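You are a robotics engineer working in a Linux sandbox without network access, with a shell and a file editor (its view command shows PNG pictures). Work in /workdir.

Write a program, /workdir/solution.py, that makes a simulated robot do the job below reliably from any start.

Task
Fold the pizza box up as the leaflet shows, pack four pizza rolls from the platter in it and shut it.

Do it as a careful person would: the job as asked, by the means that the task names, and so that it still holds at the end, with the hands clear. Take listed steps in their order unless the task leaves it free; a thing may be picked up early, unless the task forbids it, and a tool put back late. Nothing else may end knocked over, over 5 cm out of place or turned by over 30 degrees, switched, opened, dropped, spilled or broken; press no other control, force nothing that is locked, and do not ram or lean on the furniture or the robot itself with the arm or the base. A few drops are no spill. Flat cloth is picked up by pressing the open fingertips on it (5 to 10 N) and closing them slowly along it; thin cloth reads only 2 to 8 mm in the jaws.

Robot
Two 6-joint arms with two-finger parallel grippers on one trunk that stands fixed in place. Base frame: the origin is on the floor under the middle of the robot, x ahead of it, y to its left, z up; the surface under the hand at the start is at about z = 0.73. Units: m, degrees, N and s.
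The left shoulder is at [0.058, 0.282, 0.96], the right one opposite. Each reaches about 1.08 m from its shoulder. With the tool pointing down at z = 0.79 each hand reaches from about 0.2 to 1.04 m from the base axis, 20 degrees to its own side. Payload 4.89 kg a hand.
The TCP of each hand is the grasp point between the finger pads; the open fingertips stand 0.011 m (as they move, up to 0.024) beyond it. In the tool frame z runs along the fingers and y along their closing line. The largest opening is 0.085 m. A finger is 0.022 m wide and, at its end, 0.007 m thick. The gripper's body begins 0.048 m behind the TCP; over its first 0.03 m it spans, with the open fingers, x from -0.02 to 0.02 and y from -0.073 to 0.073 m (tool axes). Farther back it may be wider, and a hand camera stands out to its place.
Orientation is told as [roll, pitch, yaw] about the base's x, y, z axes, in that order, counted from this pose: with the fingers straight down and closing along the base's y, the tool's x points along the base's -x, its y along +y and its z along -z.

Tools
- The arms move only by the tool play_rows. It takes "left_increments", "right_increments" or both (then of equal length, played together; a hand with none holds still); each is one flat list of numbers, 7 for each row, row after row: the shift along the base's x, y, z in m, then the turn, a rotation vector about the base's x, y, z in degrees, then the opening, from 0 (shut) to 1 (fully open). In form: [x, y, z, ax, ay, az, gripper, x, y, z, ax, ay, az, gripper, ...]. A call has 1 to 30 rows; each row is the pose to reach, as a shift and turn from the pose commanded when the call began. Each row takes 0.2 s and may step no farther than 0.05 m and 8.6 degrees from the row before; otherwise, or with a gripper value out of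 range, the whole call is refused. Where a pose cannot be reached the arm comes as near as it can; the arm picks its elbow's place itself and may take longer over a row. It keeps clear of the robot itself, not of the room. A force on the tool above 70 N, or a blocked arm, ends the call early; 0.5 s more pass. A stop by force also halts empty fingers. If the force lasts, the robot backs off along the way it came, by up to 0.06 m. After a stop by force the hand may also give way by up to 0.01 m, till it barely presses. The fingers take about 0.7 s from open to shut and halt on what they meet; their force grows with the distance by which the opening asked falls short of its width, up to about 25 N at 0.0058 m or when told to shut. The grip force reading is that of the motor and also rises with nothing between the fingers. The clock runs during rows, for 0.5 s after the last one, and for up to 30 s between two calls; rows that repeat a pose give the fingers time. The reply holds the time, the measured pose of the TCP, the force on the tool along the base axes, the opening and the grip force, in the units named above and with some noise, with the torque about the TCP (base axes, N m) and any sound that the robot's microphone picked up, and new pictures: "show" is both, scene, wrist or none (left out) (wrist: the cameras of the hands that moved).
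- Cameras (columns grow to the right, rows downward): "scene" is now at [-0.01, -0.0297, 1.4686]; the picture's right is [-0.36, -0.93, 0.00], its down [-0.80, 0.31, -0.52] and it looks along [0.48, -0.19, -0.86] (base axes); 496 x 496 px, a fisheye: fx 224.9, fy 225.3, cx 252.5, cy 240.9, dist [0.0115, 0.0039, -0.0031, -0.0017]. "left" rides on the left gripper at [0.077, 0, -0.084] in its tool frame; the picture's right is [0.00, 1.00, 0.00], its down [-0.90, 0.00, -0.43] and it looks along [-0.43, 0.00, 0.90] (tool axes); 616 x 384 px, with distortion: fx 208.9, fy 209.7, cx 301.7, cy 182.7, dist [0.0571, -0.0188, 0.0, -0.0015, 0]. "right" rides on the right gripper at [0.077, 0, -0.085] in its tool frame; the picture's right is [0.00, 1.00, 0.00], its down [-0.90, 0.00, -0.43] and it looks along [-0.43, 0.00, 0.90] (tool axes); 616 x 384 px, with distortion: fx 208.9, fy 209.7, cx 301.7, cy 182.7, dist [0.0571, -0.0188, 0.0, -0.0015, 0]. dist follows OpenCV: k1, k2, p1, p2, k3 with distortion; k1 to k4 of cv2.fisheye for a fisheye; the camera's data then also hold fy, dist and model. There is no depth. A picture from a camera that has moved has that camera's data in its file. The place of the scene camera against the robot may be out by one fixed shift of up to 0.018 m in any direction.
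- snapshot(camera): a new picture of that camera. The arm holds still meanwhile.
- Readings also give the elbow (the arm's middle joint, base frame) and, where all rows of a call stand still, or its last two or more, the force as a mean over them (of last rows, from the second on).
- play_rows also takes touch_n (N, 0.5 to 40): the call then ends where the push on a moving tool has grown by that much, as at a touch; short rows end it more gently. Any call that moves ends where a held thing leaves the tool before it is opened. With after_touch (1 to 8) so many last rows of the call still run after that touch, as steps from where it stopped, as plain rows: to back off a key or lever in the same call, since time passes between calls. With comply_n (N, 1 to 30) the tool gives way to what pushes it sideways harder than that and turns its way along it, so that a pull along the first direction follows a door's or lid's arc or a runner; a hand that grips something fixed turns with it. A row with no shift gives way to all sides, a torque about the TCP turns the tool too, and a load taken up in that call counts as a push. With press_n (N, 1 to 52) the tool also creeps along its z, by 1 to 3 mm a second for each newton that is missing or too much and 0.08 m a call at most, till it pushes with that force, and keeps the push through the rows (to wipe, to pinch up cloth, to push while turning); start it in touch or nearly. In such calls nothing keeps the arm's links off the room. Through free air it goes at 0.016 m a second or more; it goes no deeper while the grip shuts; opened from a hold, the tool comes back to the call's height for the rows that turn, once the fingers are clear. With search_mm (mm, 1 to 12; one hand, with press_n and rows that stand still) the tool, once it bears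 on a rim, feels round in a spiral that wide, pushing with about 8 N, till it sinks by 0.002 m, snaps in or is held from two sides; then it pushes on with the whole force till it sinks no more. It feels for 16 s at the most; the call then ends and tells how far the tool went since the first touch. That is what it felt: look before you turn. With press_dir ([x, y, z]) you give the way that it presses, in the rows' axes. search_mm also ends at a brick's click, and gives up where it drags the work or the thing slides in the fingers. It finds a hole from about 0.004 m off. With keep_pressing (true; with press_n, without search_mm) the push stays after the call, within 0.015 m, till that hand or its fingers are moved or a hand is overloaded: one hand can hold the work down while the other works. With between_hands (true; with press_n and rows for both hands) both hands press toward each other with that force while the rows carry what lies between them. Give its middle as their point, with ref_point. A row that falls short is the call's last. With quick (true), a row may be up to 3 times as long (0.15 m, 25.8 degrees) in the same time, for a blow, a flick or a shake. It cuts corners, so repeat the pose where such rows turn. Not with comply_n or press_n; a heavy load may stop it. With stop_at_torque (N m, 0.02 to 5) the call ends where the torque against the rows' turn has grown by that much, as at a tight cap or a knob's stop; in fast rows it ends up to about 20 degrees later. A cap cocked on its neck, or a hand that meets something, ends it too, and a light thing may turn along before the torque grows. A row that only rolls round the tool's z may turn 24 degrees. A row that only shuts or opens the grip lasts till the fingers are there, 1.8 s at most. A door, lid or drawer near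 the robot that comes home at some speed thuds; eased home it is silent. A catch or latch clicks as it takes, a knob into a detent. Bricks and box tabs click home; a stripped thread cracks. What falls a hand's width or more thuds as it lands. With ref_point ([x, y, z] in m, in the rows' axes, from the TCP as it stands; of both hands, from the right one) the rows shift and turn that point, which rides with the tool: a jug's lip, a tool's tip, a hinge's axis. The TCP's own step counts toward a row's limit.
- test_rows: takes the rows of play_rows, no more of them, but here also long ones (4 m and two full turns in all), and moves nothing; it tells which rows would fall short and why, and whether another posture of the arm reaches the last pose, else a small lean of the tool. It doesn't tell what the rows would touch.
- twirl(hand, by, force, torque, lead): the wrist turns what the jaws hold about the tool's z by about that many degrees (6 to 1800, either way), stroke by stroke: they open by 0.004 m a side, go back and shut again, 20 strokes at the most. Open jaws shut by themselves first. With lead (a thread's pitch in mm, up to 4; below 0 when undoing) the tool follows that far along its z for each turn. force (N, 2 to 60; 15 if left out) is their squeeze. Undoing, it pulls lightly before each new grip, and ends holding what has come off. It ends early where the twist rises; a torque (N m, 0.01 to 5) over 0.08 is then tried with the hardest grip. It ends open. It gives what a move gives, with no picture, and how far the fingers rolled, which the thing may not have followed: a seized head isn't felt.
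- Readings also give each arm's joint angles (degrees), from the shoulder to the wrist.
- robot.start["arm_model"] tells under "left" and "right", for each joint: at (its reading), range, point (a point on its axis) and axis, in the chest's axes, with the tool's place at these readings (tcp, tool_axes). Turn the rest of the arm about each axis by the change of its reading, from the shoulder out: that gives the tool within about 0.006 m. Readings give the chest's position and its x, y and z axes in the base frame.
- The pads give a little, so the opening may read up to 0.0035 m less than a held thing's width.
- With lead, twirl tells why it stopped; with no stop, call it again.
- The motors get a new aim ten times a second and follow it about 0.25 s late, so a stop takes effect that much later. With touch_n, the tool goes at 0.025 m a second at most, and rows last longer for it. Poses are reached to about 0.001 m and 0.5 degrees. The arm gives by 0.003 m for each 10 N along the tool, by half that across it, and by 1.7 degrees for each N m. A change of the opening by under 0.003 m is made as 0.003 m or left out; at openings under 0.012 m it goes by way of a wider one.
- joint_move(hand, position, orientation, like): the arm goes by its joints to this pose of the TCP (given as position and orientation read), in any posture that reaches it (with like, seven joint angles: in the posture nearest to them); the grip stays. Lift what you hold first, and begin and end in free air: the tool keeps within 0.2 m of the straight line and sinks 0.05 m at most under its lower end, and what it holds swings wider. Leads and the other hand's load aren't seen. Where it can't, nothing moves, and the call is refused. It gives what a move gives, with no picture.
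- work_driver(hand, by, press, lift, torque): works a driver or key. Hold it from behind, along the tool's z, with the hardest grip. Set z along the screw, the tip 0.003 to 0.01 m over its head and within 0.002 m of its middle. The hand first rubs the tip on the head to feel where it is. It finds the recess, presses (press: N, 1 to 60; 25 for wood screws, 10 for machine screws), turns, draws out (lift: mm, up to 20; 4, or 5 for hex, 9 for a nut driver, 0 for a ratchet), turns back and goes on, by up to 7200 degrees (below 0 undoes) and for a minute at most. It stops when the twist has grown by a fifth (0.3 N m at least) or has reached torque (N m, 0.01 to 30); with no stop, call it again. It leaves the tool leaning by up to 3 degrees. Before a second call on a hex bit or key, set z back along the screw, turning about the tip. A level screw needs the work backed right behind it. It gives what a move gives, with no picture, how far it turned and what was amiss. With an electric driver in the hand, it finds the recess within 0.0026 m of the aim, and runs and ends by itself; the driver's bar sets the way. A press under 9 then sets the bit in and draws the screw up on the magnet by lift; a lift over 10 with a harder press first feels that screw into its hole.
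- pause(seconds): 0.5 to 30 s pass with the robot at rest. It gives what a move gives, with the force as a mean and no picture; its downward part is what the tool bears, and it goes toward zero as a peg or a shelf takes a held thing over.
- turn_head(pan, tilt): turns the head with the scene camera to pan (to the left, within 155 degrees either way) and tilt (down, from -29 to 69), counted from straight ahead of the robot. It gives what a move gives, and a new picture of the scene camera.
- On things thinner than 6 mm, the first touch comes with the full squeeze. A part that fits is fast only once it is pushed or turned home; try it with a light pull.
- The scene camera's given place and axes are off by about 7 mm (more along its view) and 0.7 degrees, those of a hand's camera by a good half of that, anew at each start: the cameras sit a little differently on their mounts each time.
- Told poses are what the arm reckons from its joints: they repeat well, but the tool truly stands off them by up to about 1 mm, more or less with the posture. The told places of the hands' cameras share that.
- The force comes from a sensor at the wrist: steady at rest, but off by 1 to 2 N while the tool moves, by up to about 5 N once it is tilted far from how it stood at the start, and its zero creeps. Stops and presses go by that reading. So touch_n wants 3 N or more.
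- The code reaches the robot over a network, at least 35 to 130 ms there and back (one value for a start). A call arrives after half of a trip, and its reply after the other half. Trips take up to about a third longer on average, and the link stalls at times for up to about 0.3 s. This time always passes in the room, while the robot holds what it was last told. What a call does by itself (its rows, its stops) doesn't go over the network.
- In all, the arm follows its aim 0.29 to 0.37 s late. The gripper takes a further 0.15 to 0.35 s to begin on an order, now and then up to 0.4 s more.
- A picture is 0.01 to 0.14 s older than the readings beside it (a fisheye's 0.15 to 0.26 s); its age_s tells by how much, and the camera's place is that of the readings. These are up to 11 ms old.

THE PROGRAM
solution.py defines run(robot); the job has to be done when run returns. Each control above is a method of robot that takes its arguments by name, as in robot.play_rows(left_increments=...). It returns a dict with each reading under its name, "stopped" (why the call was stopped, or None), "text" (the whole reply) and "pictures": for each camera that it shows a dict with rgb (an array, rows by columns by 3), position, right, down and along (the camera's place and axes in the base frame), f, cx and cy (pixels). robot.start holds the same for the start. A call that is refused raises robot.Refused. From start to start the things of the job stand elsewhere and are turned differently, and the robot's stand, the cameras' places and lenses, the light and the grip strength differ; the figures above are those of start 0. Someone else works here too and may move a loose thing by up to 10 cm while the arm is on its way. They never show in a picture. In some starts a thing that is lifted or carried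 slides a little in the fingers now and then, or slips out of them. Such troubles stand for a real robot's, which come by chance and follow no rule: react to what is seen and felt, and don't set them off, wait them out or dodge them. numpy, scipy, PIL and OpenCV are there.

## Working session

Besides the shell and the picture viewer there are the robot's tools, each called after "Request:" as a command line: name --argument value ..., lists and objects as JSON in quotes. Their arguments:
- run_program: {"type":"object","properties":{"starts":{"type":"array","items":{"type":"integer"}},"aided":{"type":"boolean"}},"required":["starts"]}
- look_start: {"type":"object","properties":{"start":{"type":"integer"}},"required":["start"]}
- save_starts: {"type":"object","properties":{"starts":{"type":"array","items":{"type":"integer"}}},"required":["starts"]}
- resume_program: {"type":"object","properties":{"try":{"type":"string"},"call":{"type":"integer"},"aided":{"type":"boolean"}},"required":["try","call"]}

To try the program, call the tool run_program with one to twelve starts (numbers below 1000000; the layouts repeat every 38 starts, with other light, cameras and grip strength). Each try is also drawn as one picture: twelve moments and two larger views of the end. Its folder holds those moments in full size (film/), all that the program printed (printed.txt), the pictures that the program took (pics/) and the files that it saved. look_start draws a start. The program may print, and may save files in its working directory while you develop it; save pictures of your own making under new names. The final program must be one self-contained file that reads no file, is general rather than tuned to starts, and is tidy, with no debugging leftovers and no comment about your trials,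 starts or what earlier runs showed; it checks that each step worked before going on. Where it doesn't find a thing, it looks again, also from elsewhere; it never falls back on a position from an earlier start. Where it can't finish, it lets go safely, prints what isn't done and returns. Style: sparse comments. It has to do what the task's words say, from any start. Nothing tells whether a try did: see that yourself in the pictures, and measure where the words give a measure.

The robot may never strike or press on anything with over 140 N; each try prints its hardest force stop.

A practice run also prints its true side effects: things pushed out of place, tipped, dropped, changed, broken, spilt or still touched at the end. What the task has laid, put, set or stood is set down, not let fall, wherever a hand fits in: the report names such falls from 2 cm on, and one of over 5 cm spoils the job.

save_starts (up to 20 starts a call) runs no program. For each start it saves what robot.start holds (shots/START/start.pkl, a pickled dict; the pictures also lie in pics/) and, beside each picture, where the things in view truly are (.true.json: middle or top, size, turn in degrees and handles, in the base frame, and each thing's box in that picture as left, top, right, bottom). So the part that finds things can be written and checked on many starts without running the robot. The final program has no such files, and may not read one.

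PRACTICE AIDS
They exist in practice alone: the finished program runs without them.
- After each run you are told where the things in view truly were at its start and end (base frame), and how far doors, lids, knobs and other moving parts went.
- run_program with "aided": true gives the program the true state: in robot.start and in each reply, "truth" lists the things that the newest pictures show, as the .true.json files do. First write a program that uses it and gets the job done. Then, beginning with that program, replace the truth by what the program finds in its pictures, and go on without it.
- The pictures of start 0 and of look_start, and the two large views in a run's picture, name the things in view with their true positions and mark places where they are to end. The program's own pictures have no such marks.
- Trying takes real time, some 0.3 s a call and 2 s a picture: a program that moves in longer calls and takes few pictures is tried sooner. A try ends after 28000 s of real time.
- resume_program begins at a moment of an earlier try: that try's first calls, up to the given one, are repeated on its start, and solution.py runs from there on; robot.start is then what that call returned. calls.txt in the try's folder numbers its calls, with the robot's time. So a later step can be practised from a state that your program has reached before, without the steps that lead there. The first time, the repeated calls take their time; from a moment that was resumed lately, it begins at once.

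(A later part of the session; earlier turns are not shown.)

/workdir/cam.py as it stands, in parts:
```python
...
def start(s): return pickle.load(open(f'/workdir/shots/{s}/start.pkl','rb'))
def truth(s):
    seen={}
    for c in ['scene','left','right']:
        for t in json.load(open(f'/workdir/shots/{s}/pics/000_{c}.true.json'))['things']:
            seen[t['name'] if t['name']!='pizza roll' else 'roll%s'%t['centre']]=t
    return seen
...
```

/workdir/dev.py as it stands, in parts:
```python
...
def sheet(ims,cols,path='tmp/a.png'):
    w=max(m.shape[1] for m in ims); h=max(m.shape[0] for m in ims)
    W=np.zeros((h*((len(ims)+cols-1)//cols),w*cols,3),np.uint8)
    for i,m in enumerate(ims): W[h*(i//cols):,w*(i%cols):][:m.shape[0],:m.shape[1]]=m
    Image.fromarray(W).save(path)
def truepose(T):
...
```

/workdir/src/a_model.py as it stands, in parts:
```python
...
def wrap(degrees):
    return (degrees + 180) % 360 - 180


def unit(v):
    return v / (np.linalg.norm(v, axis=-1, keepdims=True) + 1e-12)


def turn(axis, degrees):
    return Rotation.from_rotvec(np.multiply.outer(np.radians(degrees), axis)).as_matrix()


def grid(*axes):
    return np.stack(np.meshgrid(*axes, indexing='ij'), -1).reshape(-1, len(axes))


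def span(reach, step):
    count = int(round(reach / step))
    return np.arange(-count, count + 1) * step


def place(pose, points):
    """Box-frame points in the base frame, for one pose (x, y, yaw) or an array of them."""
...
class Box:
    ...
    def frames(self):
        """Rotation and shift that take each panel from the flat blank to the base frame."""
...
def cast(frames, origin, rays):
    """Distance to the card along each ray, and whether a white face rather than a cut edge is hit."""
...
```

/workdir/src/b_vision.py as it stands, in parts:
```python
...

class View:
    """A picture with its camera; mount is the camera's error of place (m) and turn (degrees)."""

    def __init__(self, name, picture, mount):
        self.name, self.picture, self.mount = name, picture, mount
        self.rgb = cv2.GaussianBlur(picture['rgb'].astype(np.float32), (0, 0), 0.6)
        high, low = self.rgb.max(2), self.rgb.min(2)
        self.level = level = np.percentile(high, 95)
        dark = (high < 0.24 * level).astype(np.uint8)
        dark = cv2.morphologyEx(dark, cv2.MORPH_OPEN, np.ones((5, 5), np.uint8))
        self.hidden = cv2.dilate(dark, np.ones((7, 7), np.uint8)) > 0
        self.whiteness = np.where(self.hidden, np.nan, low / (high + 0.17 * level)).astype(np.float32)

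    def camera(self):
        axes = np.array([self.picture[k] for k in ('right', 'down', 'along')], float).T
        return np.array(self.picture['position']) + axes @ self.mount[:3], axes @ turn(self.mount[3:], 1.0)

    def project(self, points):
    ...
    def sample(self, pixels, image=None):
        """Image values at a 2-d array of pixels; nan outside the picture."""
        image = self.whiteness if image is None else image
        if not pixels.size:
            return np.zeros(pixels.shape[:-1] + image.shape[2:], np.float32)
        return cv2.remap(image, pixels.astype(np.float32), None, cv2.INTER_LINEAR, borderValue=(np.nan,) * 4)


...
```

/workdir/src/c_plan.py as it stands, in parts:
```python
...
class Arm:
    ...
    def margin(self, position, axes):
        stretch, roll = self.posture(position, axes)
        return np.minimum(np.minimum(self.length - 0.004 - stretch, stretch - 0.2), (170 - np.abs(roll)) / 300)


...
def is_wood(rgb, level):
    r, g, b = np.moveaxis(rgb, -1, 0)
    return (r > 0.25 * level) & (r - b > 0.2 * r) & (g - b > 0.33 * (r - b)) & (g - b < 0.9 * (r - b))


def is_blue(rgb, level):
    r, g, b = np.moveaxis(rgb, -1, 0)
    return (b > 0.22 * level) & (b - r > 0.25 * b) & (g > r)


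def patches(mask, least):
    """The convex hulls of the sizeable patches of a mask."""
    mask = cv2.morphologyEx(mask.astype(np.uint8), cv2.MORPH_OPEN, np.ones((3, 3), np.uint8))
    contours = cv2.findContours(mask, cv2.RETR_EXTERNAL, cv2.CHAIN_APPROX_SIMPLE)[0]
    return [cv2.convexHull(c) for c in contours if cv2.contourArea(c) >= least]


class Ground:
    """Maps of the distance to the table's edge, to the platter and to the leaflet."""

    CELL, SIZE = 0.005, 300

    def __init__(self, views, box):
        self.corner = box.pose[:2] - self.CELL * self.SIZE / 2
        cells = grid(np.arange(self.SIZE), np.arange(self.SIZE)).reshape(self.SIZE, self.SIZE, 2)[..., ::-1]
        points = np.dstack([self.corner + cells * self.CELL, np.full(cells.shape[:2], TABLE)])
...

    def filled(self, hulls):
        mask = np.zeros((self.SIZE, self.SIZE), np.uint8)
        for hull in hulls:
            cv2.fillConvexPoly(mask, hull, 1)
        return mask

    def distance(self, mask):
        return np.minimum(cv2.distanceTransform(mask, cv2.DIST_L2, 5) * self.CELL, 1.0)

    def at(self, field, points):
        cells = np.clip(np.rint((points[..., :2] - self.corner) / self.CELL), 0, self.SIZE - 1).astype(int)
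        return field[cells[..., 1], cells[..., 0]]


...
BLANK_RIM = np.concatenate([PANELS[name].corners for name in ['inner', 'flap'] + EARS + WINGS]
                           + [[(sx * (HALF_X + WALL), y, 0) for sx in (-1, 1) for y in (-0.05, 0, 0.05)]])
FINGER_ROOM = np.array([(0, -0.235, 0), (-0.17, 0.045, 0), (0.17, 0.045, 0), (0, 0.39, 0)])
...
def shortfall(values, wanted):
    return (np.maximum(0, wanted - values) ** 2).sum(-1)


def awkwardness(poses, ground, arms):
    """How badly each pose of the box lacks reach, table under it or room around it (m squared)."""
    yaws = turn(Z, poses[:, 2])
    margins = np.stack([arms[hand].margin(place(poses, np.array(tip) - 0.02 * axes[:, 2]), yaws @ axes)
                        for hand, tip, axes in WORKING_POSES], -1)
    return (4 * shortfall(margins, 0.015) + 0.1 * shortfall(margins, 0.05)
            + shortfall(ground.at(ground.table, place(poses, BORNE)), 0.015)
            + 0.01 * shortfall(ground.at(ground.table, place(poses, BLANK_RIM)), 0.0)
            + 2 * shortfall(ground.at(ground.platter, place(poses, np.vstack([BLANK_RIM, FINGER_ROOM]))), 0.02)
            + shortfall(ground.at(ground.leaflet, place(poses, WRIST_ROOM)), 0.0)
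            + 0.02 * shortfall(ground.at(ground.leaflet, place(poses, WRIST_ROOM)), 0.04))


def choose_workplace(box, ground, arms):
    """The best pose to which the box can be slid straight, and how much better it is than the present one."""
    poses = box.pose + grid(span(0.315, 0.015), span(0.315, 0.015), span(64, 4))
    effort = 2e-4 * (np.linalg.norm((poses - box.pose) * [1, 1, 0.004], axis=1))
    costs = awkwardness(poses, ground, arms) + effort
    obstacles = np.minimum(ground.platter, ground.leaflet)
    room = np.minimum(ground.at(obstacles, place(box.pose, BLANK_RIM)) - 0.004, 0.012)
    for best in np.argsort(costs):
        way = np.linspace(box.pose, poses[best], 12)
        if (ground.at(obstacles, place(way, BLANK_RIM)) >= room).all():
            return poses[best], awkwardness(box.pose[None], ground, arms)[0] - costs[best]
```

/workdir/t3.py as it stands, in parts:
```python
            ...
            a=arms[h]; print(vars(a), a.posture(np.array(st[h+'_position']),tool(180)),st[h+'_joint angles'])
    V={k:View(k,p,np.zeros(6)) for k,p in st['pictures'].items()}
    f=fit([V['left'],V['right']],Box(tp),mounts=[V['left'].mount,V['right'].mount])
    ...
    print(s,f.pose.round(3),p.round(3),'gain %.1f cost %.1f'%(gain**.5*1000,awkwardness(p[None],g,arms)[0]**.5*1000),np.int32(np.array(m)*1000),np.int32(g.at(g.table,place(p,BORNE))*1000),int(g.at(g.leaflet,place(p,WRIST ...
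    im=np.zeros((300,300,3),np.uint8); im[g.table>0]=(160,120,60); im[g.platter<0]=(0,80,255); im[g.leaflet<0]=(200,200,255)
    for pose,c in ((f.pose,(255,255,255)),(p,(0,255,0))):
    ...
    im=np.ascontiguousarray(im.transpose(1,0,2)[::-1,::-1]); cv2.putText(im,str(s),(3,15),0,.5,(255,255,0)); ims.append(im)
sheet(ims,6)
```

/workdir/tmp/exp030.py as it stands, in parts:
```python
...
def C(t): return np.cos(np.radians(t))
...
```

View /workdir/tmp/a.png

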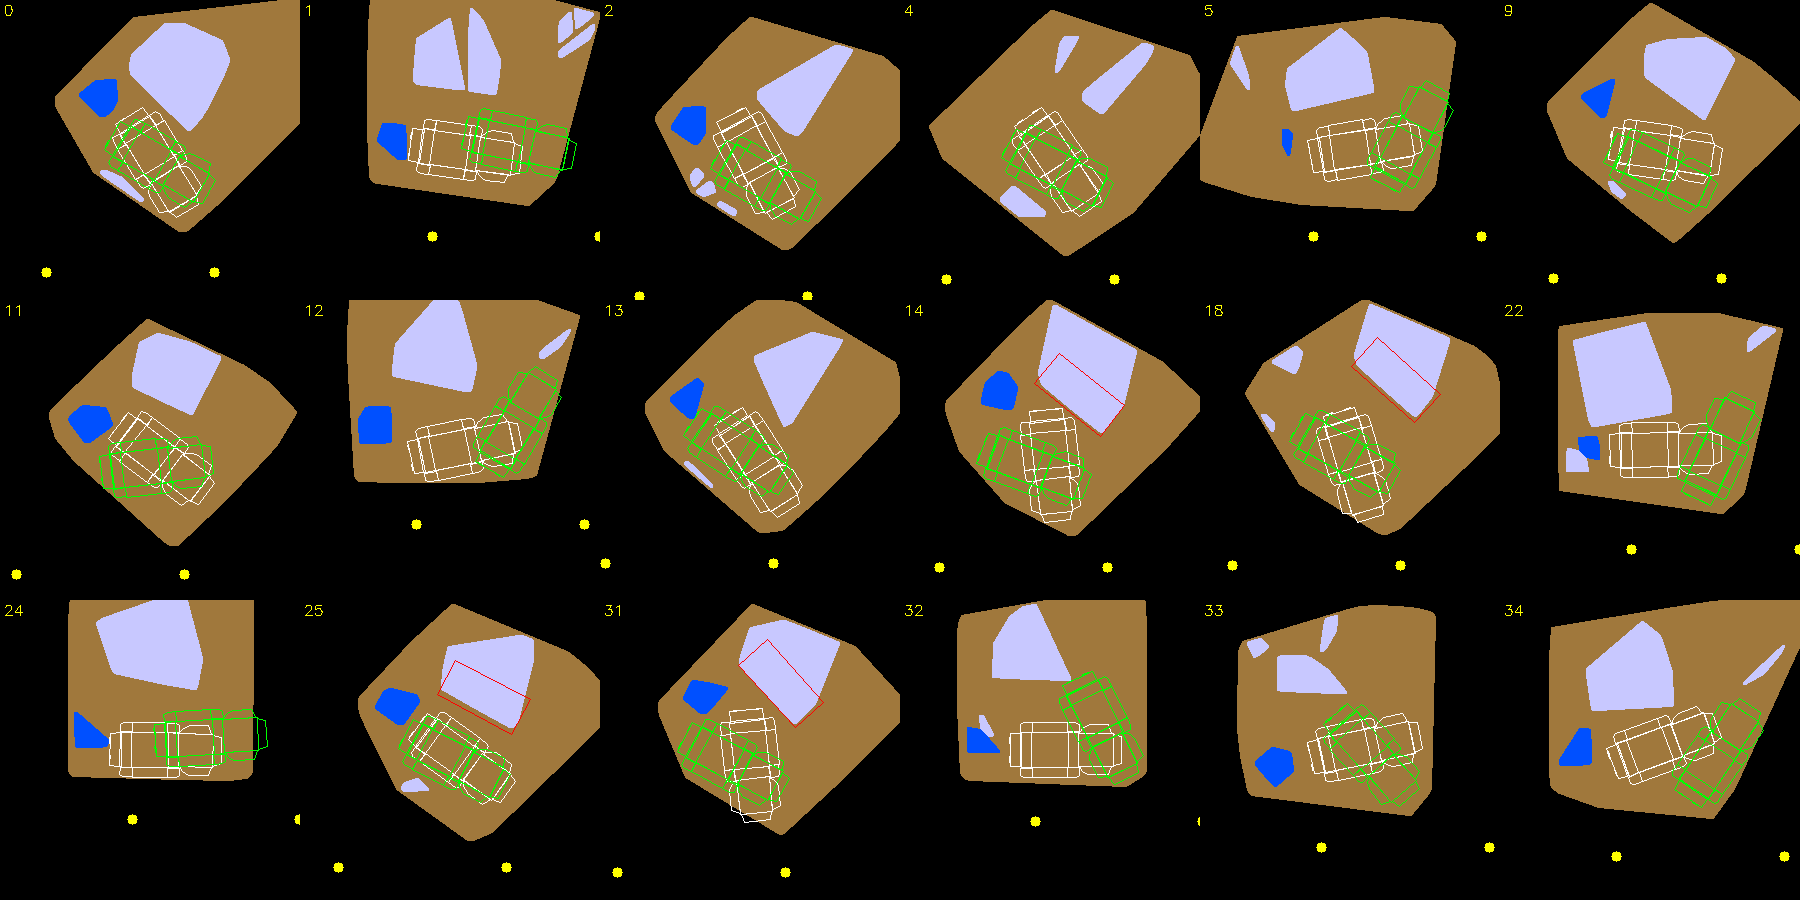

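```bash
cd /workdir && python3 - <<'E'
s=open('src/c_plan.py').read()
a=s.index("class Ground:"); b=s.index("    def filled(self")
s=s[:a]+'''def best_rectangle(gains):
    """Corners of the rectangle round the middle of a map that gathers the most gain."""
    size = len(gains)
    middle, best = size // 2, (-np.inf, None)
    for angle in np.arange(0, 90, 1.0):
        warp = cv2.getRotationMatrix2D((middle, middle), angle, 1)
        turned = cv2.warpAffine(gains, warp, (size, size), borderValue=-1)
        limits = [(middle - 20, middle + 20)] * 2
        for axis in (0, 1, 0, 1):
            sums = np.cumsum(np.take(turned, range(*limits[1 - axis]), 1 - axis).sum(1 - axis))
            limits[axis] = sums[:middle].argmin(), middle + sums[middle:].argmax()
        gain = turned[slice(*limits[0]), slice(*limits[1])].sum()
        if gain > best[0]:
            corners = np.array([(limits[1][i], limits[0][j], 1) for i, j in ((0, 0), (0, 1), (1, 1), (1, 0))])
            best = gain, corners @ cv2.invertAffineTransform(warp).T
    return np.int32(np.rint(best[1]))


class Ground:
    """Maps of the distance to the table's edge, to the platter and to the leaflet."""

    CELL, SIZE = 0.005, 300

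    def __init__(self, views, box):
        self.corner = box.pose[:2] - self.CELL * self.SIZE / 2
        cells = grid(np.arange(self.SIZE), np.arange(self.SIZE)).reshape(self.SIZE, self.SIZE, 2)[..., ::-1]
        points = np.dstack([self.corner + cells * self.CELL, np.full(cells.shape[:2], TABLE)])
        wood, blue, pale, card = np.zeros((4, self.SIZE, self.SIZE), bool)
        for view in views:
            pixels, origin = view.project(points), view.camera()[0]
            rgb = view.sample(pixels, view.rgb)
            wood |= is_wood(rgb, view.level)
            if view.name != 'scene':
                hit = np.isfinite(cast(box.frames(), origin, unit(points - origin).reshape(-1, 3))[0])
                hit = cv2.dilate(hit.reshape(wood.shape).astype(np.uint8), np.ones((5, 5), np.uint8)) > 0
                blue |= is_blue(rgb, view.level)
                pale |= (view.sample(pixels) > 0.55) & ~hit
                card |= hit
        table = self.filled([best_rectangle(np.select([wood, card | blue], [1.0, 0.3], -0.6).astype(np.float32))])
        inland = cv2.erode(table, np.ones((5, 5), np.uint8)) > 0
        platter = self.filled(sorted(patches(blue & inland, 100), key=cv2.contourArea)[-1:])
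        leaflet = self.filled(patches(pale & ~wood & inland & (platter == 0), 100))
        self.table = self.distance(table) - self.distance(1 - table)
        self.platter = self.distance(1 - platter) - self.distance(platter)
        self.leaflet = self.distance(1 - leaflet) - self.distance(leaflet)

'''+s[b:]
s=s.replace("""    poses = box.pose + grid(span(0.315, 0.015), span(0.315, 0.015), span(64, 4))
""","""    yaws = box.pose[2] + wrap(np.arange(132, 197, 4) - box.pose[2])
    poses = grid(box.pose[0] + span(0.32, 0.01), box.pose[1] + span(0.32, 0.01), yaws)
""")
s=s.replace("""            + 2 * shortfall(ground.at(ground.platter, place(poses, np.vstack([BLANK_RIM, FINGER_ROOM]))), 0.02)
""","""            + 2 * shortfall(ground.at(ground.platter, around), 0.02)
            + 2 * shortfall(ground.at(ground.leaflet, around), 0.04)
""").replace("    yaws = turn(Z, poses[:, 2])\n","    yaws, around = turn(Z, poses[:, 2]), place(poses, np.vstack([BLANK_RIM, FINGER_ROOM]))\n")
open('src/c_plan.py','w').write(s)
E
sed -i 's/im=np.zeros((300,300,3),np.uint8); im\[g.table>0\]=(160,120,60);/cells=grid(np.arange(300),np.arange(300)).reshape(300,300,2)[...,::-1]; im=np.nan_to_num(V["scene"].sample(V["scene"].project(np.dstack([g.corner+cells*g.CELL,np.full((300,300),TABLE)])),V["scene"].rgb)).astype(np.uint8); im[abs(g.table)<.006]=(255,0,255);/' t3.py
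python3 t3.py 0 1 2 4 5 9 11 12 13 14 18 22 24 25 31 32 33 34 | tail -n +3
```

```text
0 [  0.67   -0.097 121.641] [  0.62   -0.067 152.   ] gain 300.6 cost 22.0 [188 192 103 232 156 184 123 220  21  17  48] [206  17 262  73  83 210 146 157] -10 0.3 1.4
1 [  0.492   0.331 171.952] [  0.522   0.081 168.   ] gain 456.0 cost 16.3 [211 211 253 120 301  21 100 235  39  40  26] [340 145 179  99 260  40  70  20] 6 0.2 1.1
2 [  0.793  -0.134 118.195] [  0.663  -0.094 148.   ] gain 590.9 cost 9.6 [118 124  42 221 113 234 101 243  46  33  26] [231  35 269  73 111 211 136 167] 48 0.2 1.0
4 [  0.705  -0.097 124.116] [  0.645  -0.077 152.   ] gain 257.0 cost 9.0 [161 165  76 233 131 210 100 228  33  45  27] [362 168 347 152 270 310 171 237] 79 0.2 1.2
5 [   0.491    0.239 -170.568] [   0.511    0.089 -188.   ] gain 331.2 cost 19.7 [177 179 262  98 293  16  92 222  31  63  19] [361 164 179 130 275  40  55  15] 5 0.2 0.9
9 [  0.701  -0.063 170.931] [  0.641  -0.063 152.   ] gain 201.6 cost 8.7 [169 174  86 229 145 197 101 236  40  38  27] [273  80 325 132 150 181 143 132] 48 0.2 1.3
11 [  0.685  -0.249 142.424] [  0.605  -0.209 184.   ] gain 208.0 cost 30.4 [303 265 130 263  12 246  84  16   8 283  47] [181  45 325 189  45 304 205 231] -15 0.2 1.0
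12 [   0.43     0.251 -168.706] [   0.51     0.091 -188.   ] gain 384.3 cost 19.5 [175 178 262  96 291  13  92 223  32  62  19] [364 164 185 130 275  44  63  20] 5 0.2 1.0
13 [  0.628  -0.303 122.705] [  0.628  -0.143 180.   ] gain 464.6 cost 29.4 [299 272 138 292  55 305  52  80  15 291   7] [143   5 283 143  10 367 269 329] 10 0.2 1.1
14 [ 0.646 -0.135 95.913] [  0.616  -0.015 156.   ] gain 393.5 cost 10.5 [228 232 142 231 192 146  98 244  47  37  23] [220  38 287 104  94 266 181 210] 6 0.2 1.0
18 [  0.639  -0.17  106.551] [  0.659  -0.1   148.   ] gain 465.5 cost 9.4 [119 125  42 223 111 236 106 236  38  31  31] [234  38 280  83 115 287 153 227] 68 0.2 1.1
22 [   0.556    0.328 -178.906] [   0.456    0.118 -172.   ] gain 574.8 cost 45.9 [ 30  45 177   8 252  11  66 171  12 149   3] [235  35 195  70 125  40  20  -5] 32 0.2 1.0
24 [  0.409   0.334 179.442] [  0.469   0.104 184.   ] gain 358.4 cost 31.0 [ 66  78 207  32 267  16  77 175   7 126  12] [310 110 199 120 199  49  40  10] -6 0.2 0.9
25 [  0.646  -0.138 144.013] [  0.636  -0.088 152.   ] gain 55.7 cost 16.1 [167 170  79 237 130 210 112 213  19  38  39] [241  52 294 104 119 262 174 211] 10 0.2 1.0
31 [ 0.673 -0.242 95.87 ] [  0.663  -0.142 148.   ] gain 721.4 cost 20.1 [101 105  16 209  77 262 109 207  15  48  36] [203   6 245  48  83 248 115 189] 41 0.2 1.0
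32 [  0.418   0.348 180.055] [  0.528   0.238 132.   ] gain 377.6 cost 19.8 [229 252 113  61 149   9 176  61 237  48  83] [380 275 250 130 410 125  30  55] 15 0.2 1.0
33 [   0.549    0.278 -168.498] [   0.589    0.208 -228.   ] gain 498.2 cost 4.7 [168 190 120  76 154  51 140  69 254  46  48] [345 295 210 149 429 130  55  80] 15 0.2 0.9
34 [   0.59     0.253 -159.962] [   0.61    -0.017 -204.   ] gain 584.8 cost 9.0 [233 236 146 233 194 144 104 239  41  32  29] [375 195 290 114 324 199  74 125] 49 0.2 1.1
```

View /workdir/tmp/a.png

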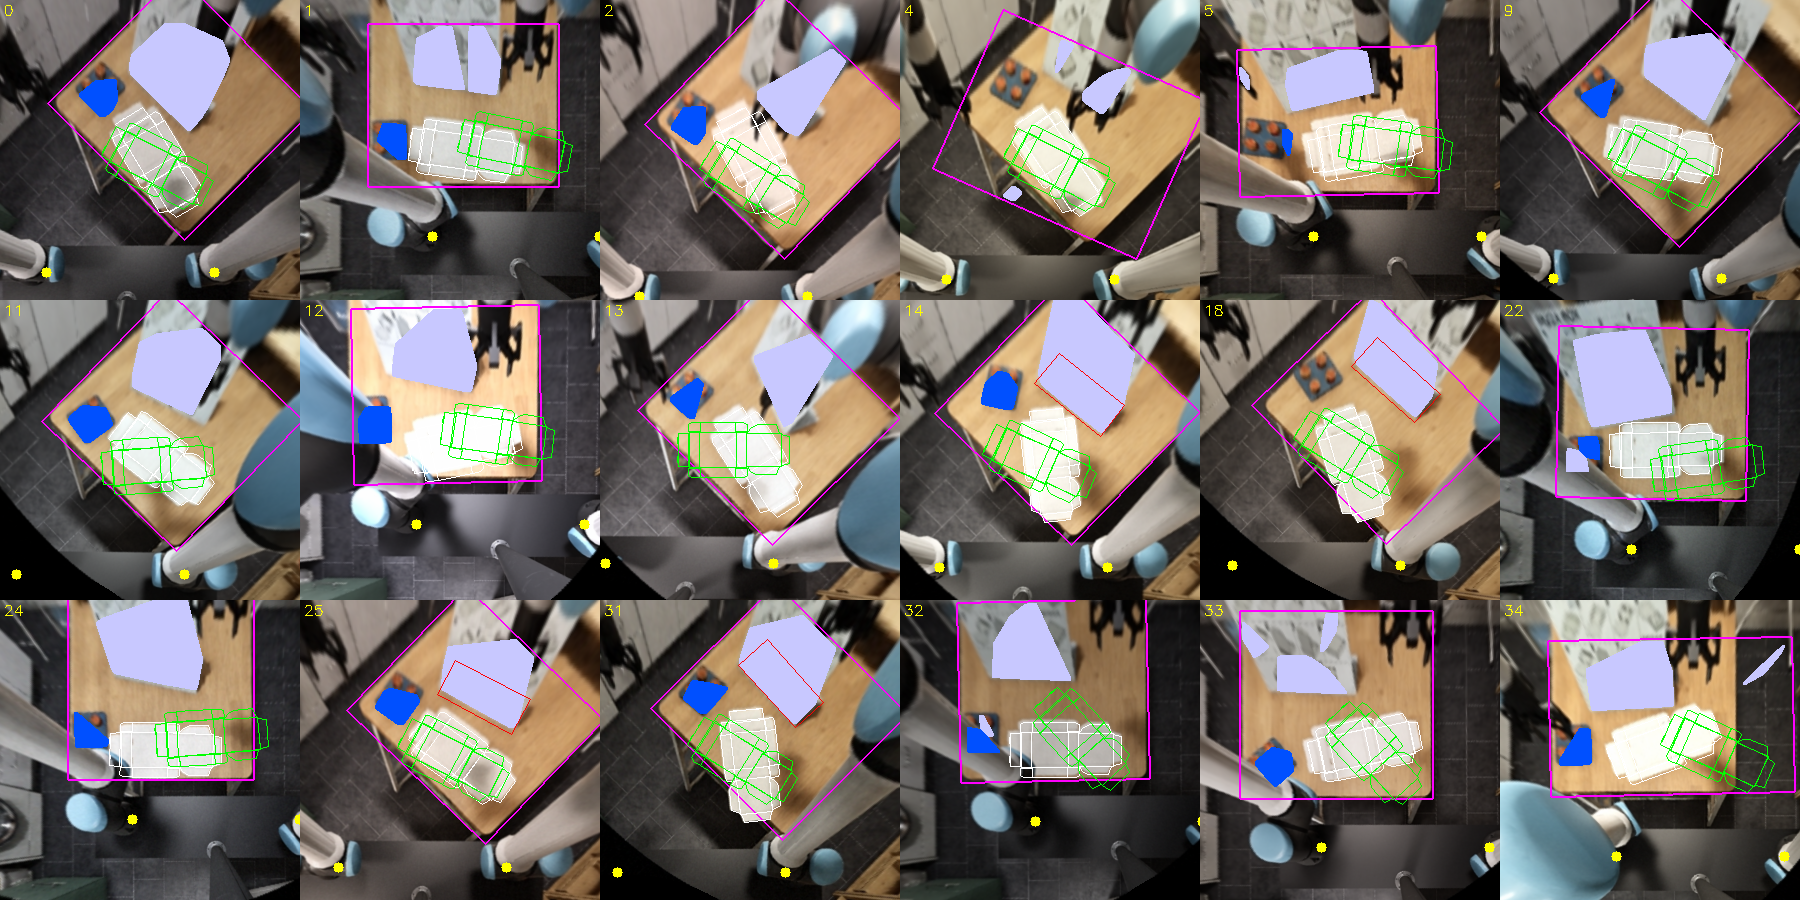

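```bash
cd /workdir && cat > t4.py <<'E'
from dev import *
for s in range(38):
    st=cam.start(s); T=cam.truth(s); tp=truepose(T); out=[]
    rolls=np.array([t['centre'] for k,t in T.items() if k.startswith('roll')]); c=rolls.mean(0)
    for k,p in st['pictures'].items():
        v=View(k,p,np.zeros(6))
        def col(P):
            a=v.sample(v.project(P)[None],v.rgb)[0]; a=a[np.isfinite(a[:,0])&(a.max(1)>.24*v.level)]
            return np.median(a,0) if len(a) else np.full(3,np.nan)
        card=col(place(tp,grid(span(.07,.01),np.arange(-.18,.3,.01),[.003])))
        wood=col(place(tp,grid([-.16,-.17],np.arange(-.18,.3,.01),[.0])))
        pl=col(c+grid(span(.015,.005),span(.015,.005),[-.011]))
        ro=col((rolls[:,None]+grid(span(.012,.004),span(.012,.004),[.011])).reshape(-1,3))
        tint=card/card.mean(); ch=lambda a:1-(a/tint)[2]/(a/tint)[0]
        out.append('%s c%3.0f %.2f w%.2f/%.2f p%5.2f/%.2f r%.2f/%.2f'%(k[0],card.max(),1-card[2]/card[0],ch(wood),wood[0]/v.level,1-(pl/tint)[0]/(pl/tint)[2],pl[2]/v.level,ch(ro),(ro/tint)[1]/(ro/tint)[0]))
    print('%2d'%s,' | '.join(out))
E
python3 t4.py 2>/dev/null
```

```text
 0 s c202 0.06 w0.38/0.94 p 0.20/0.53 r0.39/0.75 | r c228 0.05 w0.36/0.83 p  nan/nan r0.57/0.60 | l c217 0.03 w0.42/0.75 p 0.45/0.52 r0.60/0.61
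 1 s c216 0.01 w0.36/0.95 p 0.38/0.58 r0.60/0.60 | r c245 -0.01 w0.35/0.83 p  nan/nan rnan/nan | l c247 0.00 w0.39/0.85 p 0.33/0.61 r0.62/0.57
 2 s c251 0.12 w0.36/0.92 p-0.78/0.40 r0.53/0.67 | r c253 0.02 w0.36/0.85 p  nan/nan r0.58/0.60 | l c218 0.05 w0.33/0.77 p 0.40/0.60 r0.60/0.60
 3 s c247 0.04 w0.37/0.95 p 0.05/0.47 r0.60/0.60 | r c246 0.11 w0.36/0.87 p 0.18/0.35 r0.63/0.61 | l c252 0.07 w0.37/0.90 p  nan/nan r0.56/0.66
 4 s c244 0.09 w0.38/0.96 p-0.37/0.43 r0.62/0.61 | r c255 0.00 w0.42/0.97 p  nan/nan r0.60/0.68 | l c254 0.03 w0.46/0.95 p 0.22/0.61 r0.64/0.61
 5 s c246 0.11 w0.11/1.08 p-1.92/0.21 r0.36/0.81 | r c216 0.04 w0.42/0.84 p  nan/nan r0.65/0.59 | l c253 0.09 w0.45/0.84 p 0.19/0.63 r0.66/0.55
 6 s c245 0.01 w0.35/0.92 p 0.31/0.54 r-0.22/1.09 | r c233 0.03 w0.36/0.82 p  nan/nan r0.57/0.65 | l c229 -0.01 w0.28/0.74 p 0.43/0.63 r0.62/0.59
 7 s c219 0.06 w0.40/0.87 p-1.30/0.22 r-0.59/1.27 | r c228 0.00 w0.36/0.82 p 0.42/0.56 r0.65/0.59 | l c226 -0.02 w0.41/0.77 p 0.46/0.54 r0.64/0.55
 8 s c221 0.01 w0.49/0.70 p 0.13/0.47 r0.33/0.74 | r c254 0.06 w0.38/0.84 p 0.40/0.52 r0.68/0.55 | l c228 0.19 w0.44/0.82 p 0.41/0.43 r0.64/0.58
 9 s c225 0.05 w0.43/0.84 p 0.33/0.45 r0.48/0.68 | r c233 0.05 w0.43/0.81 p 0.41/0.48 r0.62/0.57 | l c223 0.10 w0.44/0.81 p 0.32/0.49 r0.66/0.58
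10 s c205 0.03 w0.38/0.91 p-0.18/0.37 r0.42/0.74 | r c250 0.06 w0.37/0.85 p  nan/nan rnan/nan | l c251 0.07 w0.40/0.85 p 0.38/0.54 r0.61/0.61
11 s c243 -0.02 w0.40/0.94 p 0.42/0.54 r0.57/0.60 | r c220 0.03 w0.40/0.85 p 0.42/0.51 r0.68/0.53 | l c255 0.01 w0.41/0.97 p 0.38/0.59 r0.66/0.55
12 s c255 0.00 w0.05/1.00 p 0.39/0.49 r-0.67/1.40 | r c229 0.06 w0.37/0.80 p 0.43/0.55 r0.65/0.59 | l c237 0.00 w0.38/0.84 p 0.39/0.63 r0.54/0.65
13 s c244 0.01 w0.37/0.93 p 0.01/0.54 r0.56/0.64 | r c255 0.00 w0.42/0.99 p  nan/nan r0.65/0.57 | l c203 0.11 w0.40/0.89 p 0.39/0.56 r0.61/0.61
14 s c253 0.05 w0.43/0.81 p 0.33/0.56 r0.54/0.63 | r c227 0.02 w0.31/0.81 p 0.39/0.60 r0.64/0.58 | l c207 0.08 w0.40/0.83 p 0.41/0.55 r0.60/0.64
15 s c219 0.05 w0.35/0.94 p 0.14/0.46 r0.62/0.59 | r c234 0.04 w0.41/0.82 p 0.43/0.52 r0.67/0.55 | l c207 -0.04 w0.42/0.78 p 0.44/0.54 r0.65/0.56
16 s c249 0.02 w0.35/0.89 p 0.16/0.50 r0.59/0.60 | r c245 -0.01 w0.34/0.86 p-0.10/0.33 r0.61/0.61 | l c242 0.03 w0.17/0.79 p-0.16/0.22 r0.62/0.58
17 s c246 -0.02 w0.33/0.96 p 0.42/0.65 r0.55/0.62 | r c211 0.04 w0.35/0.84 p 0.45/0.52 r0.61/0.62 | l c241 -0.06 w0.38/0.80 p 0.44/0.59 r0.61/0.57
18 s c235 0.08 w0.40/0.87 p 0.03/0.45 r0.62/0.60 | r c248 0.13 w0.32/0.90 p 0.33/0.51 r0.64/0.59 | l c236 0.07 w0.41/0.88 p  nan/nan r0.65/0.56
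19 s c235 -0.02 w0.38/0.93 p-0.34/0.49 r0.07/1.04 | r c227 0.06 w0.36/0.86 p 0.38/0.57 r0.55/0.65 | l c214 0.11 w0.41/0.85 p 0.37/0.49 r0.54/0.63
20 s c226 0.02 w0.39/0.92 p-0.85/0.41 r0.50/0.64 | r c241 0.14 w0.38/0.85 p  nan/nan r0.67/0.55 | l c243 0.07 w0.40/0.87 p  nan/nan r0.67/0.53
21 s c236 0.05 w0.35/0.93 p 0.38/0.53 r0.59/0.59 | r c229 0.03 w0.38/0.85 p 0.42/0.55 r0.67/0.56 | l c253 0.07 w0.40/0.87 p 0.39/0.54 r0.62/0.58
22 s c223 -0.01 w0.23/0.83 p-0.05/0.61 r0.26/0.80 | r c217 -0.00 w0.37/0.75 p  nan/nan rnan/nan | l c219 0.08 w0.41/0.76 p 0.32/0.56 r0.66/0.54
23 s c208 0.08 w0.42/0.94 p 0.16/0.44 r0.62/0.56 | r c221 0.08 w0.39/0.84 p 0.41/0.54 r0.66/0.56 | l c223 0.10 w0.44/0.85 p 0.43/0.49 r0.60/0.62
24 s c232 0.00 w0.36/0.88 p 0.46/0.57 r0.52/0.64 | r c246 0.10 w0.34/0.82 p  nan/nan rnan/nan | l c219 0.04 w0.39/0.84 p-0.02/0.41 r0.62/0.57
25 s c231 0.10 w0.38/0.93 p-0.47/0.41 r0.61/0.61 | r c221 0.03 w0.37/0.85 p 0.39/0.53 r0.67/0.56 | l c255 0.00 w0.43/0.97 p 0.30/0.46 r0.64/0.55
26 s c233 0.02 w0.36/0.95 p-0.63/0.41 r0.59/0.65 | r c235 0.04 w0.35/0.86 p 0.38/0.62 r0.62/0.62 | l c221 0.10 w0.40/0.85 p 0.41/0.56 r0.60/0.61
27 s c228 0.17 w0.27/0.94 p-1.03/0.29 r0.48/0.70 | r c242 0.08 w0.38/0.84 p 0.42/0.51 r0.65/0.58 | l c194 0.05 w0.46/0.81 p 0.42/0.51 r0.56/0.66
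28 s c226 0.06 w0.29/0.89 p-0.87/0.32 r0.63/0.58 | r c220 0.06 w0.40/0.82 p 0.39/0.46 r0.67/0.56 | l c217 0.03 w0.44/0.81 p 0.47/0.50 r0.67/0.53
29 s c221 0.08 w0.35/0.95 p-0.17/0.37 r0.63/0.58 | r c235 0.10 w0.38/0.85 p  nan/nan r0.62/0.62 | l c247 0.06 w0.40/0.86 p-0.11/0.21 r0.65/0.55
30 s c226 0.08 w0.44/0.82 p 0.38/0.42 r0.58/0.57 | r c233 0.08 w0.41/0.75 p  nan/nan rnan/nan | l c202 0.03 w0.46/0.73 p-0.05/0.25 r0.67/0.52
31 s c225 0.09 w0.51/0.62 p 0.36/0.43 r0.59/0.59 | r c250 0.10 w0.39/0.74 p 0.41/0.45 r0.66/0.57 | l c197 0.04 wnan/nan p 0.42/0.51 r0.68/0.53
32 s c186 0.05 w0.41/0.89 p-0.06/0.46 r0.28/0.79 | r c234 0.05 w0.39/0.83 p  nan/nan rnan/nan | l c224 0.07 w0.44/0.83 p 0.40/0.56 r0.65/0.54
33 s c231 0.05 w0.41/0.94 p 0.04/0.42 r0.51/0.67 | r c222 0.06 w0.40/0.84 p  nan/nan rnan/nan | l c245 0.05 w0.42/0.92 p 0.37/0.62 r0.60/0.60
34 s c255 0.04 w0.42/0.88 p 0.05/0.43 r0.64/0.55 | r c247 0.08 w0.40/0.82 p 0.40/0.51 r0.65/0.59 | l c217 0.09 w0.42/0.87 p 0.35/0.49 r0.64/0.57
35 s c240 0.19 w0.41/0.90 p-0.69/0.29 r0.57/0.59 | r c225 0.04 w0.39/0.84 p  nan/nan r0.67/0.54 | l c252 0.12 w0.43/0.83 p  nan/nan r0.68/0.53
36 s c252 0.10 w0.42/0.92 p 0.39/0.50 r0.58/0.60 | r c219 -0.05 w0.39/0.77 p 0.40/0.52 r0.66/0.58 | l c254 0.12 w0.42/0.84 p 0.40/0.49 r0.63/0.58
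37 s c254 0.15 w0.42/0.96 p-0.85/0.33 r0.63/0.57 | r c195 0.04 w0.40/0.83 p  nan/nan r0.46/0.74 | l c249 0.03 w0.42/0.84 p 0.36/0.55 r0.63/0.59
```

```bash
cd /workdir && python3 - <<'E'
s=open('src/b_vision.py').read()
a=s.index("class View:"); b=s.index("        high, low = self.rgb")
s=s[:a]+'''class Camera:
    """What has been learnt of a camera: its error of place (m) and turn (degrees), and its colour cast."""

    def __init__(self, name):
        self.name, self.mount, self.tint = name, np.zeros(6), np.ones(3, np.float32)

    def balance(self, picture, box):
        view = View(self, picture)
        card = place(box.pose, grid(span(0.07, 0.01), np.arange(-0.08, 0.3, 0.01), [CARD]))
        rgb = view.sample(view.project(card)[None], view.rgb)[0]
        rgb = rgb[rgb.min(1) > 0.6 * view.level]
        if len(rgb) > 30:
            self.tint = self.tint * np.median(rgb / rgb.mean(1, keepdims=True), 0)


class View:
    """A picture, prepared for finding white card in it."""

    def __init__(self, camera, picture):
        self.name, self.mount, self.picture = camera.name, camera.mount, picture
        self.rgb = cv2.GaussianBlur(picture['rgb'].astype(np.float32), (0, 0), 0.6) / camera.tint
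'''+s[b:]
open('src/b_vision.py','w').write(s)
s=open('src/c_plan.py').read()
s=s.replace("(r > 0.25 * level) & (r - b > 0.2 * r)","(r > 0.3 * level) & (r - b > 0.23 * r)").replace("(b > 0.22 * level) & (b - r > 0.25 * b)","(b > 0.3 * level) & (b - r > 0.17 * b)")
s=s.replace("""        table = self.filled([best_rectangle(np.select([wood, card | blue], [1.0, 0.3], -0.6).astype(np.float32))])
""","""        gains = np.select([wood, card, pale | blue], [1.0, 0.3, -0.2], -1.5)
        table = self.filled([best_rectangle(gains.astype(np.float32))])
""")
s=s.replace("np.arange(132, 197, 4)","np.arange(140, 193, 4)").replace("stretch - 0.2)","stretch - 0.18)")
open('src/c_plan.py','w').write(s)
s=open('t3.py').read()
s=s.replace("V={k:View(k,p,np.zeros(6)) for k,p in st['pictures'].items()}","""C={k:Camera(k) for k in st['pictures']}
    for k,p in st['pictures'].items(): C[k].balance(p,Box(tp))
    V={k:View(C[k],p) for k,p in st['pictures'].items()}""").replace("sheet(ims,6)","sheet([cv2.resize(m,(230,230),interpolation=cv2.INTER_AREA) for m in ims],8)")
open('t3.py','w').write(s)
E
python3 t3.py $(seq 0 37) | tail -n +3 | cut -c1-140
```

```text
0 [  0.67   -0.097 121.64 ] [  0.59   -0.137 184.   ] gain 292.3 cost 47.7 [278 311 185 305  79 314  79  65  12 306  36] [ 20  20 153 171  1
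1 [  0.492   0.331 171.951] [  0.512   0.081 168.   ] gain 426.9 cost 13.2 [220 221 254 131 314  33 109 251  54  49  34] [325 130 175  85 24
2 [  0.793  -0.134 118.196] [  0.653  -0.114 148.   ] gain 586.8 cost 6.8 [121 126  40 227 105 256 114 241  44  48  40] [210  13 248  52  92
3 [  0.661  -0.061 112.337] [  0.651  -0.101 148.   ] gain 199.3 cost 3.9 [127 133  49 224 116 250 114 249  51  43  39] [259  62 297 101 139
4 [  0.705  -0.097 124.123] [  0.625  -0.067 152.   ] gain 230.6 cost 3.6 [183 188  98 232 153 207 118 243  45  42  43] [249  52 279  82 135
5 [   0.491    0.239 -170.561] [   0.461    0.109 -176.   ] gain 313.3 cost 17.6 [ 77  89 217  42 277  26  81 197  26 138  15] [265  65 210 
6 [  0.688  -0.207 138.602] [  0.628  -0.067 152.   ] gain 215.2 cost 6.4 [181 186  97 231 152 209 115 245  47  44  41] [217  27 269  80  94
7 [  0.746  -0.084 118.497] [  0.646  -0.104 148.   ] gain 363.0 cost 5.4 [131 137  52 226 117 248 120 243  44  38  45] [241  45 276  80 125
8 [  0.623  -0.118 119.804] [  0.643  -0.108 152.   ] gain 357.9 cost 9.1 [153 156  62 242 110 250 109 222  31  71  37] [251  59 301 108 129
9 [  0.701  -0.063 170.933] [  0.631  -0.073 152.   ] gain 201.2 cost 3.6 [176 180  90 233 144 216 113 242  45  49  39] [266  76 311 129 143
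10 [  0.737  -0.09  116.366] [  0.647  -0.11  148.   ] gain 370.0 cost 4.0 [128 133  48 227 112 252 120 240  42  41  45] [108  59 287 104  4
11 [  0.685  -0.249 142.424] [  0.585  -0.209 188.   ] gain 208.9 cost 19.1 [296 291 158 276  21 239  98  13  28 271  65] [146  27 308 189  
12 [   0.43     0.251 -168.706] [   0.49     0.091 -188.   ] gain 338.4 cost 15.7 [175 178 263  97 297  20 109 235  41  61  36] [329 134 175
13 [  0.628  -0.303 122.705] [  0.618  -0.153 176.   ] gain 433.6 cost 42.1 [285 262 129 290  58 315  73  93   8 273  25] [142  -6 276 132  
14 [ 0.646 -0.135 95.908] [  0.606  -0.025 156.   ] gain 382.1 cost 8.2 [235 239 147 236 192 165 111 250  52  48  36] [200  17 269  83  76 2
15 [  0.673  -0.04  154.617] [  0.603  -0.03  156.   ] gain 71.9 cost 3.3 [237 240 147 238 190 167 115 243  45  46  41] [243  59 307 122 118
16 [  0.669  -0.239 120.37 ] [  0.629  -0.129 148.   ] gain 481.6 cost 22.8 [138 142  53 234 110 253 141 213  14  29  67] [203  10 248  52  
17 [  0.603  -0.106 154.665] [  0.603  -0.036 156.   ] gain 56.8 cost 8.5 [235 238 144 239 186 171 117 239  42  46  42] [ 76  13 259  87  31
18 [  0.639  -0.17  106.528] [  0.649  -0.11  148.   ] gain 436.2 cost 6.0 [125 131  45 227 110 255 117 241  43  43  43] [210  17 255  59  9
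19 [  0.682  -0.18  133.615] [  0.652  -0.1   148.   ] gain 175.6 cost 4.5 [126 132  48 224 116 250 113 251  53  43  38] [259  62 297 101 13
20 [  0.697  -0.052 120.958] [  0.607  -0.212 180.   ] gain 211.2 cost 57.8 [283 249 115 258  13 257  88  43  11 310  48] [284  92 226  35 1
21 [  0.647  -0.197 142.541] [  0.637  -0.167 144.   ] gain 71.3 cost 37.6 [ 94 100  14 206  80 255 151 207   6  18  77] [287  90 315 118 17
22 [   0.556    0.328 -178.906] [   0.456    0.118 -176.   ] gain 564.7 cost 34.2 [ 72  83 209  33 267  15  79 205  32 134  12] [225  24 185
23 [  0.673  -0.212 117.618] [  0.643  -0.172 148.   ] gain 480.1 cost 41.9 [107 110  16 208  66 271 131 192   1  62  60] [203   5 238  41  
24 [  0.409   0.334 179.443] [  0.459   0.114 184.   ] gain 318.9 cost 20.3 [ 75  87 214  38 273  21  80 201  29 137  13] [295  95 205 105 1
25 [  0.646  -0.138 144.014] [  0.626  -0.088 152.   ] gain 48.3 cost 10.6 [176 180  87 238 137 223 122 227  30  48  48] [220  27 269  76  9
26 [  0.719  -0.207 126.676] [  0.639  -0.147 148.   ] gain 391.6 cost 15.6 [122 126  34 226  89 266 133 206  11  46  60] [228  31 262  62 1
27 [  0.722  -0.155 122.679] [  0.652  -0.115 148.   ] gain 369.8 cost 6.9 [121 126  40 228 105 256 116 239  42  48  42] [210  13 245  48  9
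28 [  0.683  -0.145 157.776] [  0.653  -0.105 148.   ] gain 56.0 cost 4.1 [123 129  45 225 111 254 113 247  49  46  38] [248  48 283  84 129
29 [  0.658  -0.118 145.61 ] [  0.648  -0.118 148.   ] gain 6.0 cost 6.3 [124 129  42 229 105 258 120 234  37  45  46] [217  20 248  50 101 
30 [  0.634  -0.018 104.34 ] [  0.604  -0.038 156.   ] gain 92.1 cost 5.9 [234 236 142 240 183 173 116 237  40  48  42] [210  27 280  97  83
31 [ 0.673 -0.242 95.869] [  0.663  -0.162 152.   ] gain 705.3 cost 17.8 [115 115  16 207  55 282  97 197  19 111  29] [199  10 259  69  73 
32 [  0.418   0.348 180.055] [  0.558   0.128 156.   ] gain 343.3 cost 21.7 [304 314 205 181 274  26  95 268 159  17  12] [315 243 140 155 3
33 [   0.549    0.278 -168.498] [   0.569    0.208 -220.   ] gain 490.7 cost 8.9 [219 239 141  98 186  40 119 113 308  40  28] [355 257 210 
34 [   0.59     0.253 -159.961] [   0.54     0.093 -196.   ] gain 584.8 cost 16.6 [270 266 238 162 311  38  94 290  90  47  17] [296 105 160
35 [  0.602  -0.199 127.725] [  0.642  -0.119 152.   ] gain 335.5 cost 11.1 [150 152  57 245 102 258 111 214  24  74  40] [201  10 254  62  
36 [  0.642  -0.027 147.658] [  0.602  -0.027 156.   ] gain 13.4 cost 4.7 [239 242 149 236 193 164 115 246  48  44  40] [245  62 315 129 122
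37 [  0.691  -0.236 119.991] [  0.651  -0.116 148.   ] gain 489.7 cost 6.0 [122 127  41 228 105 257 117 237  40  46  43] [216  17 252  52  9
```

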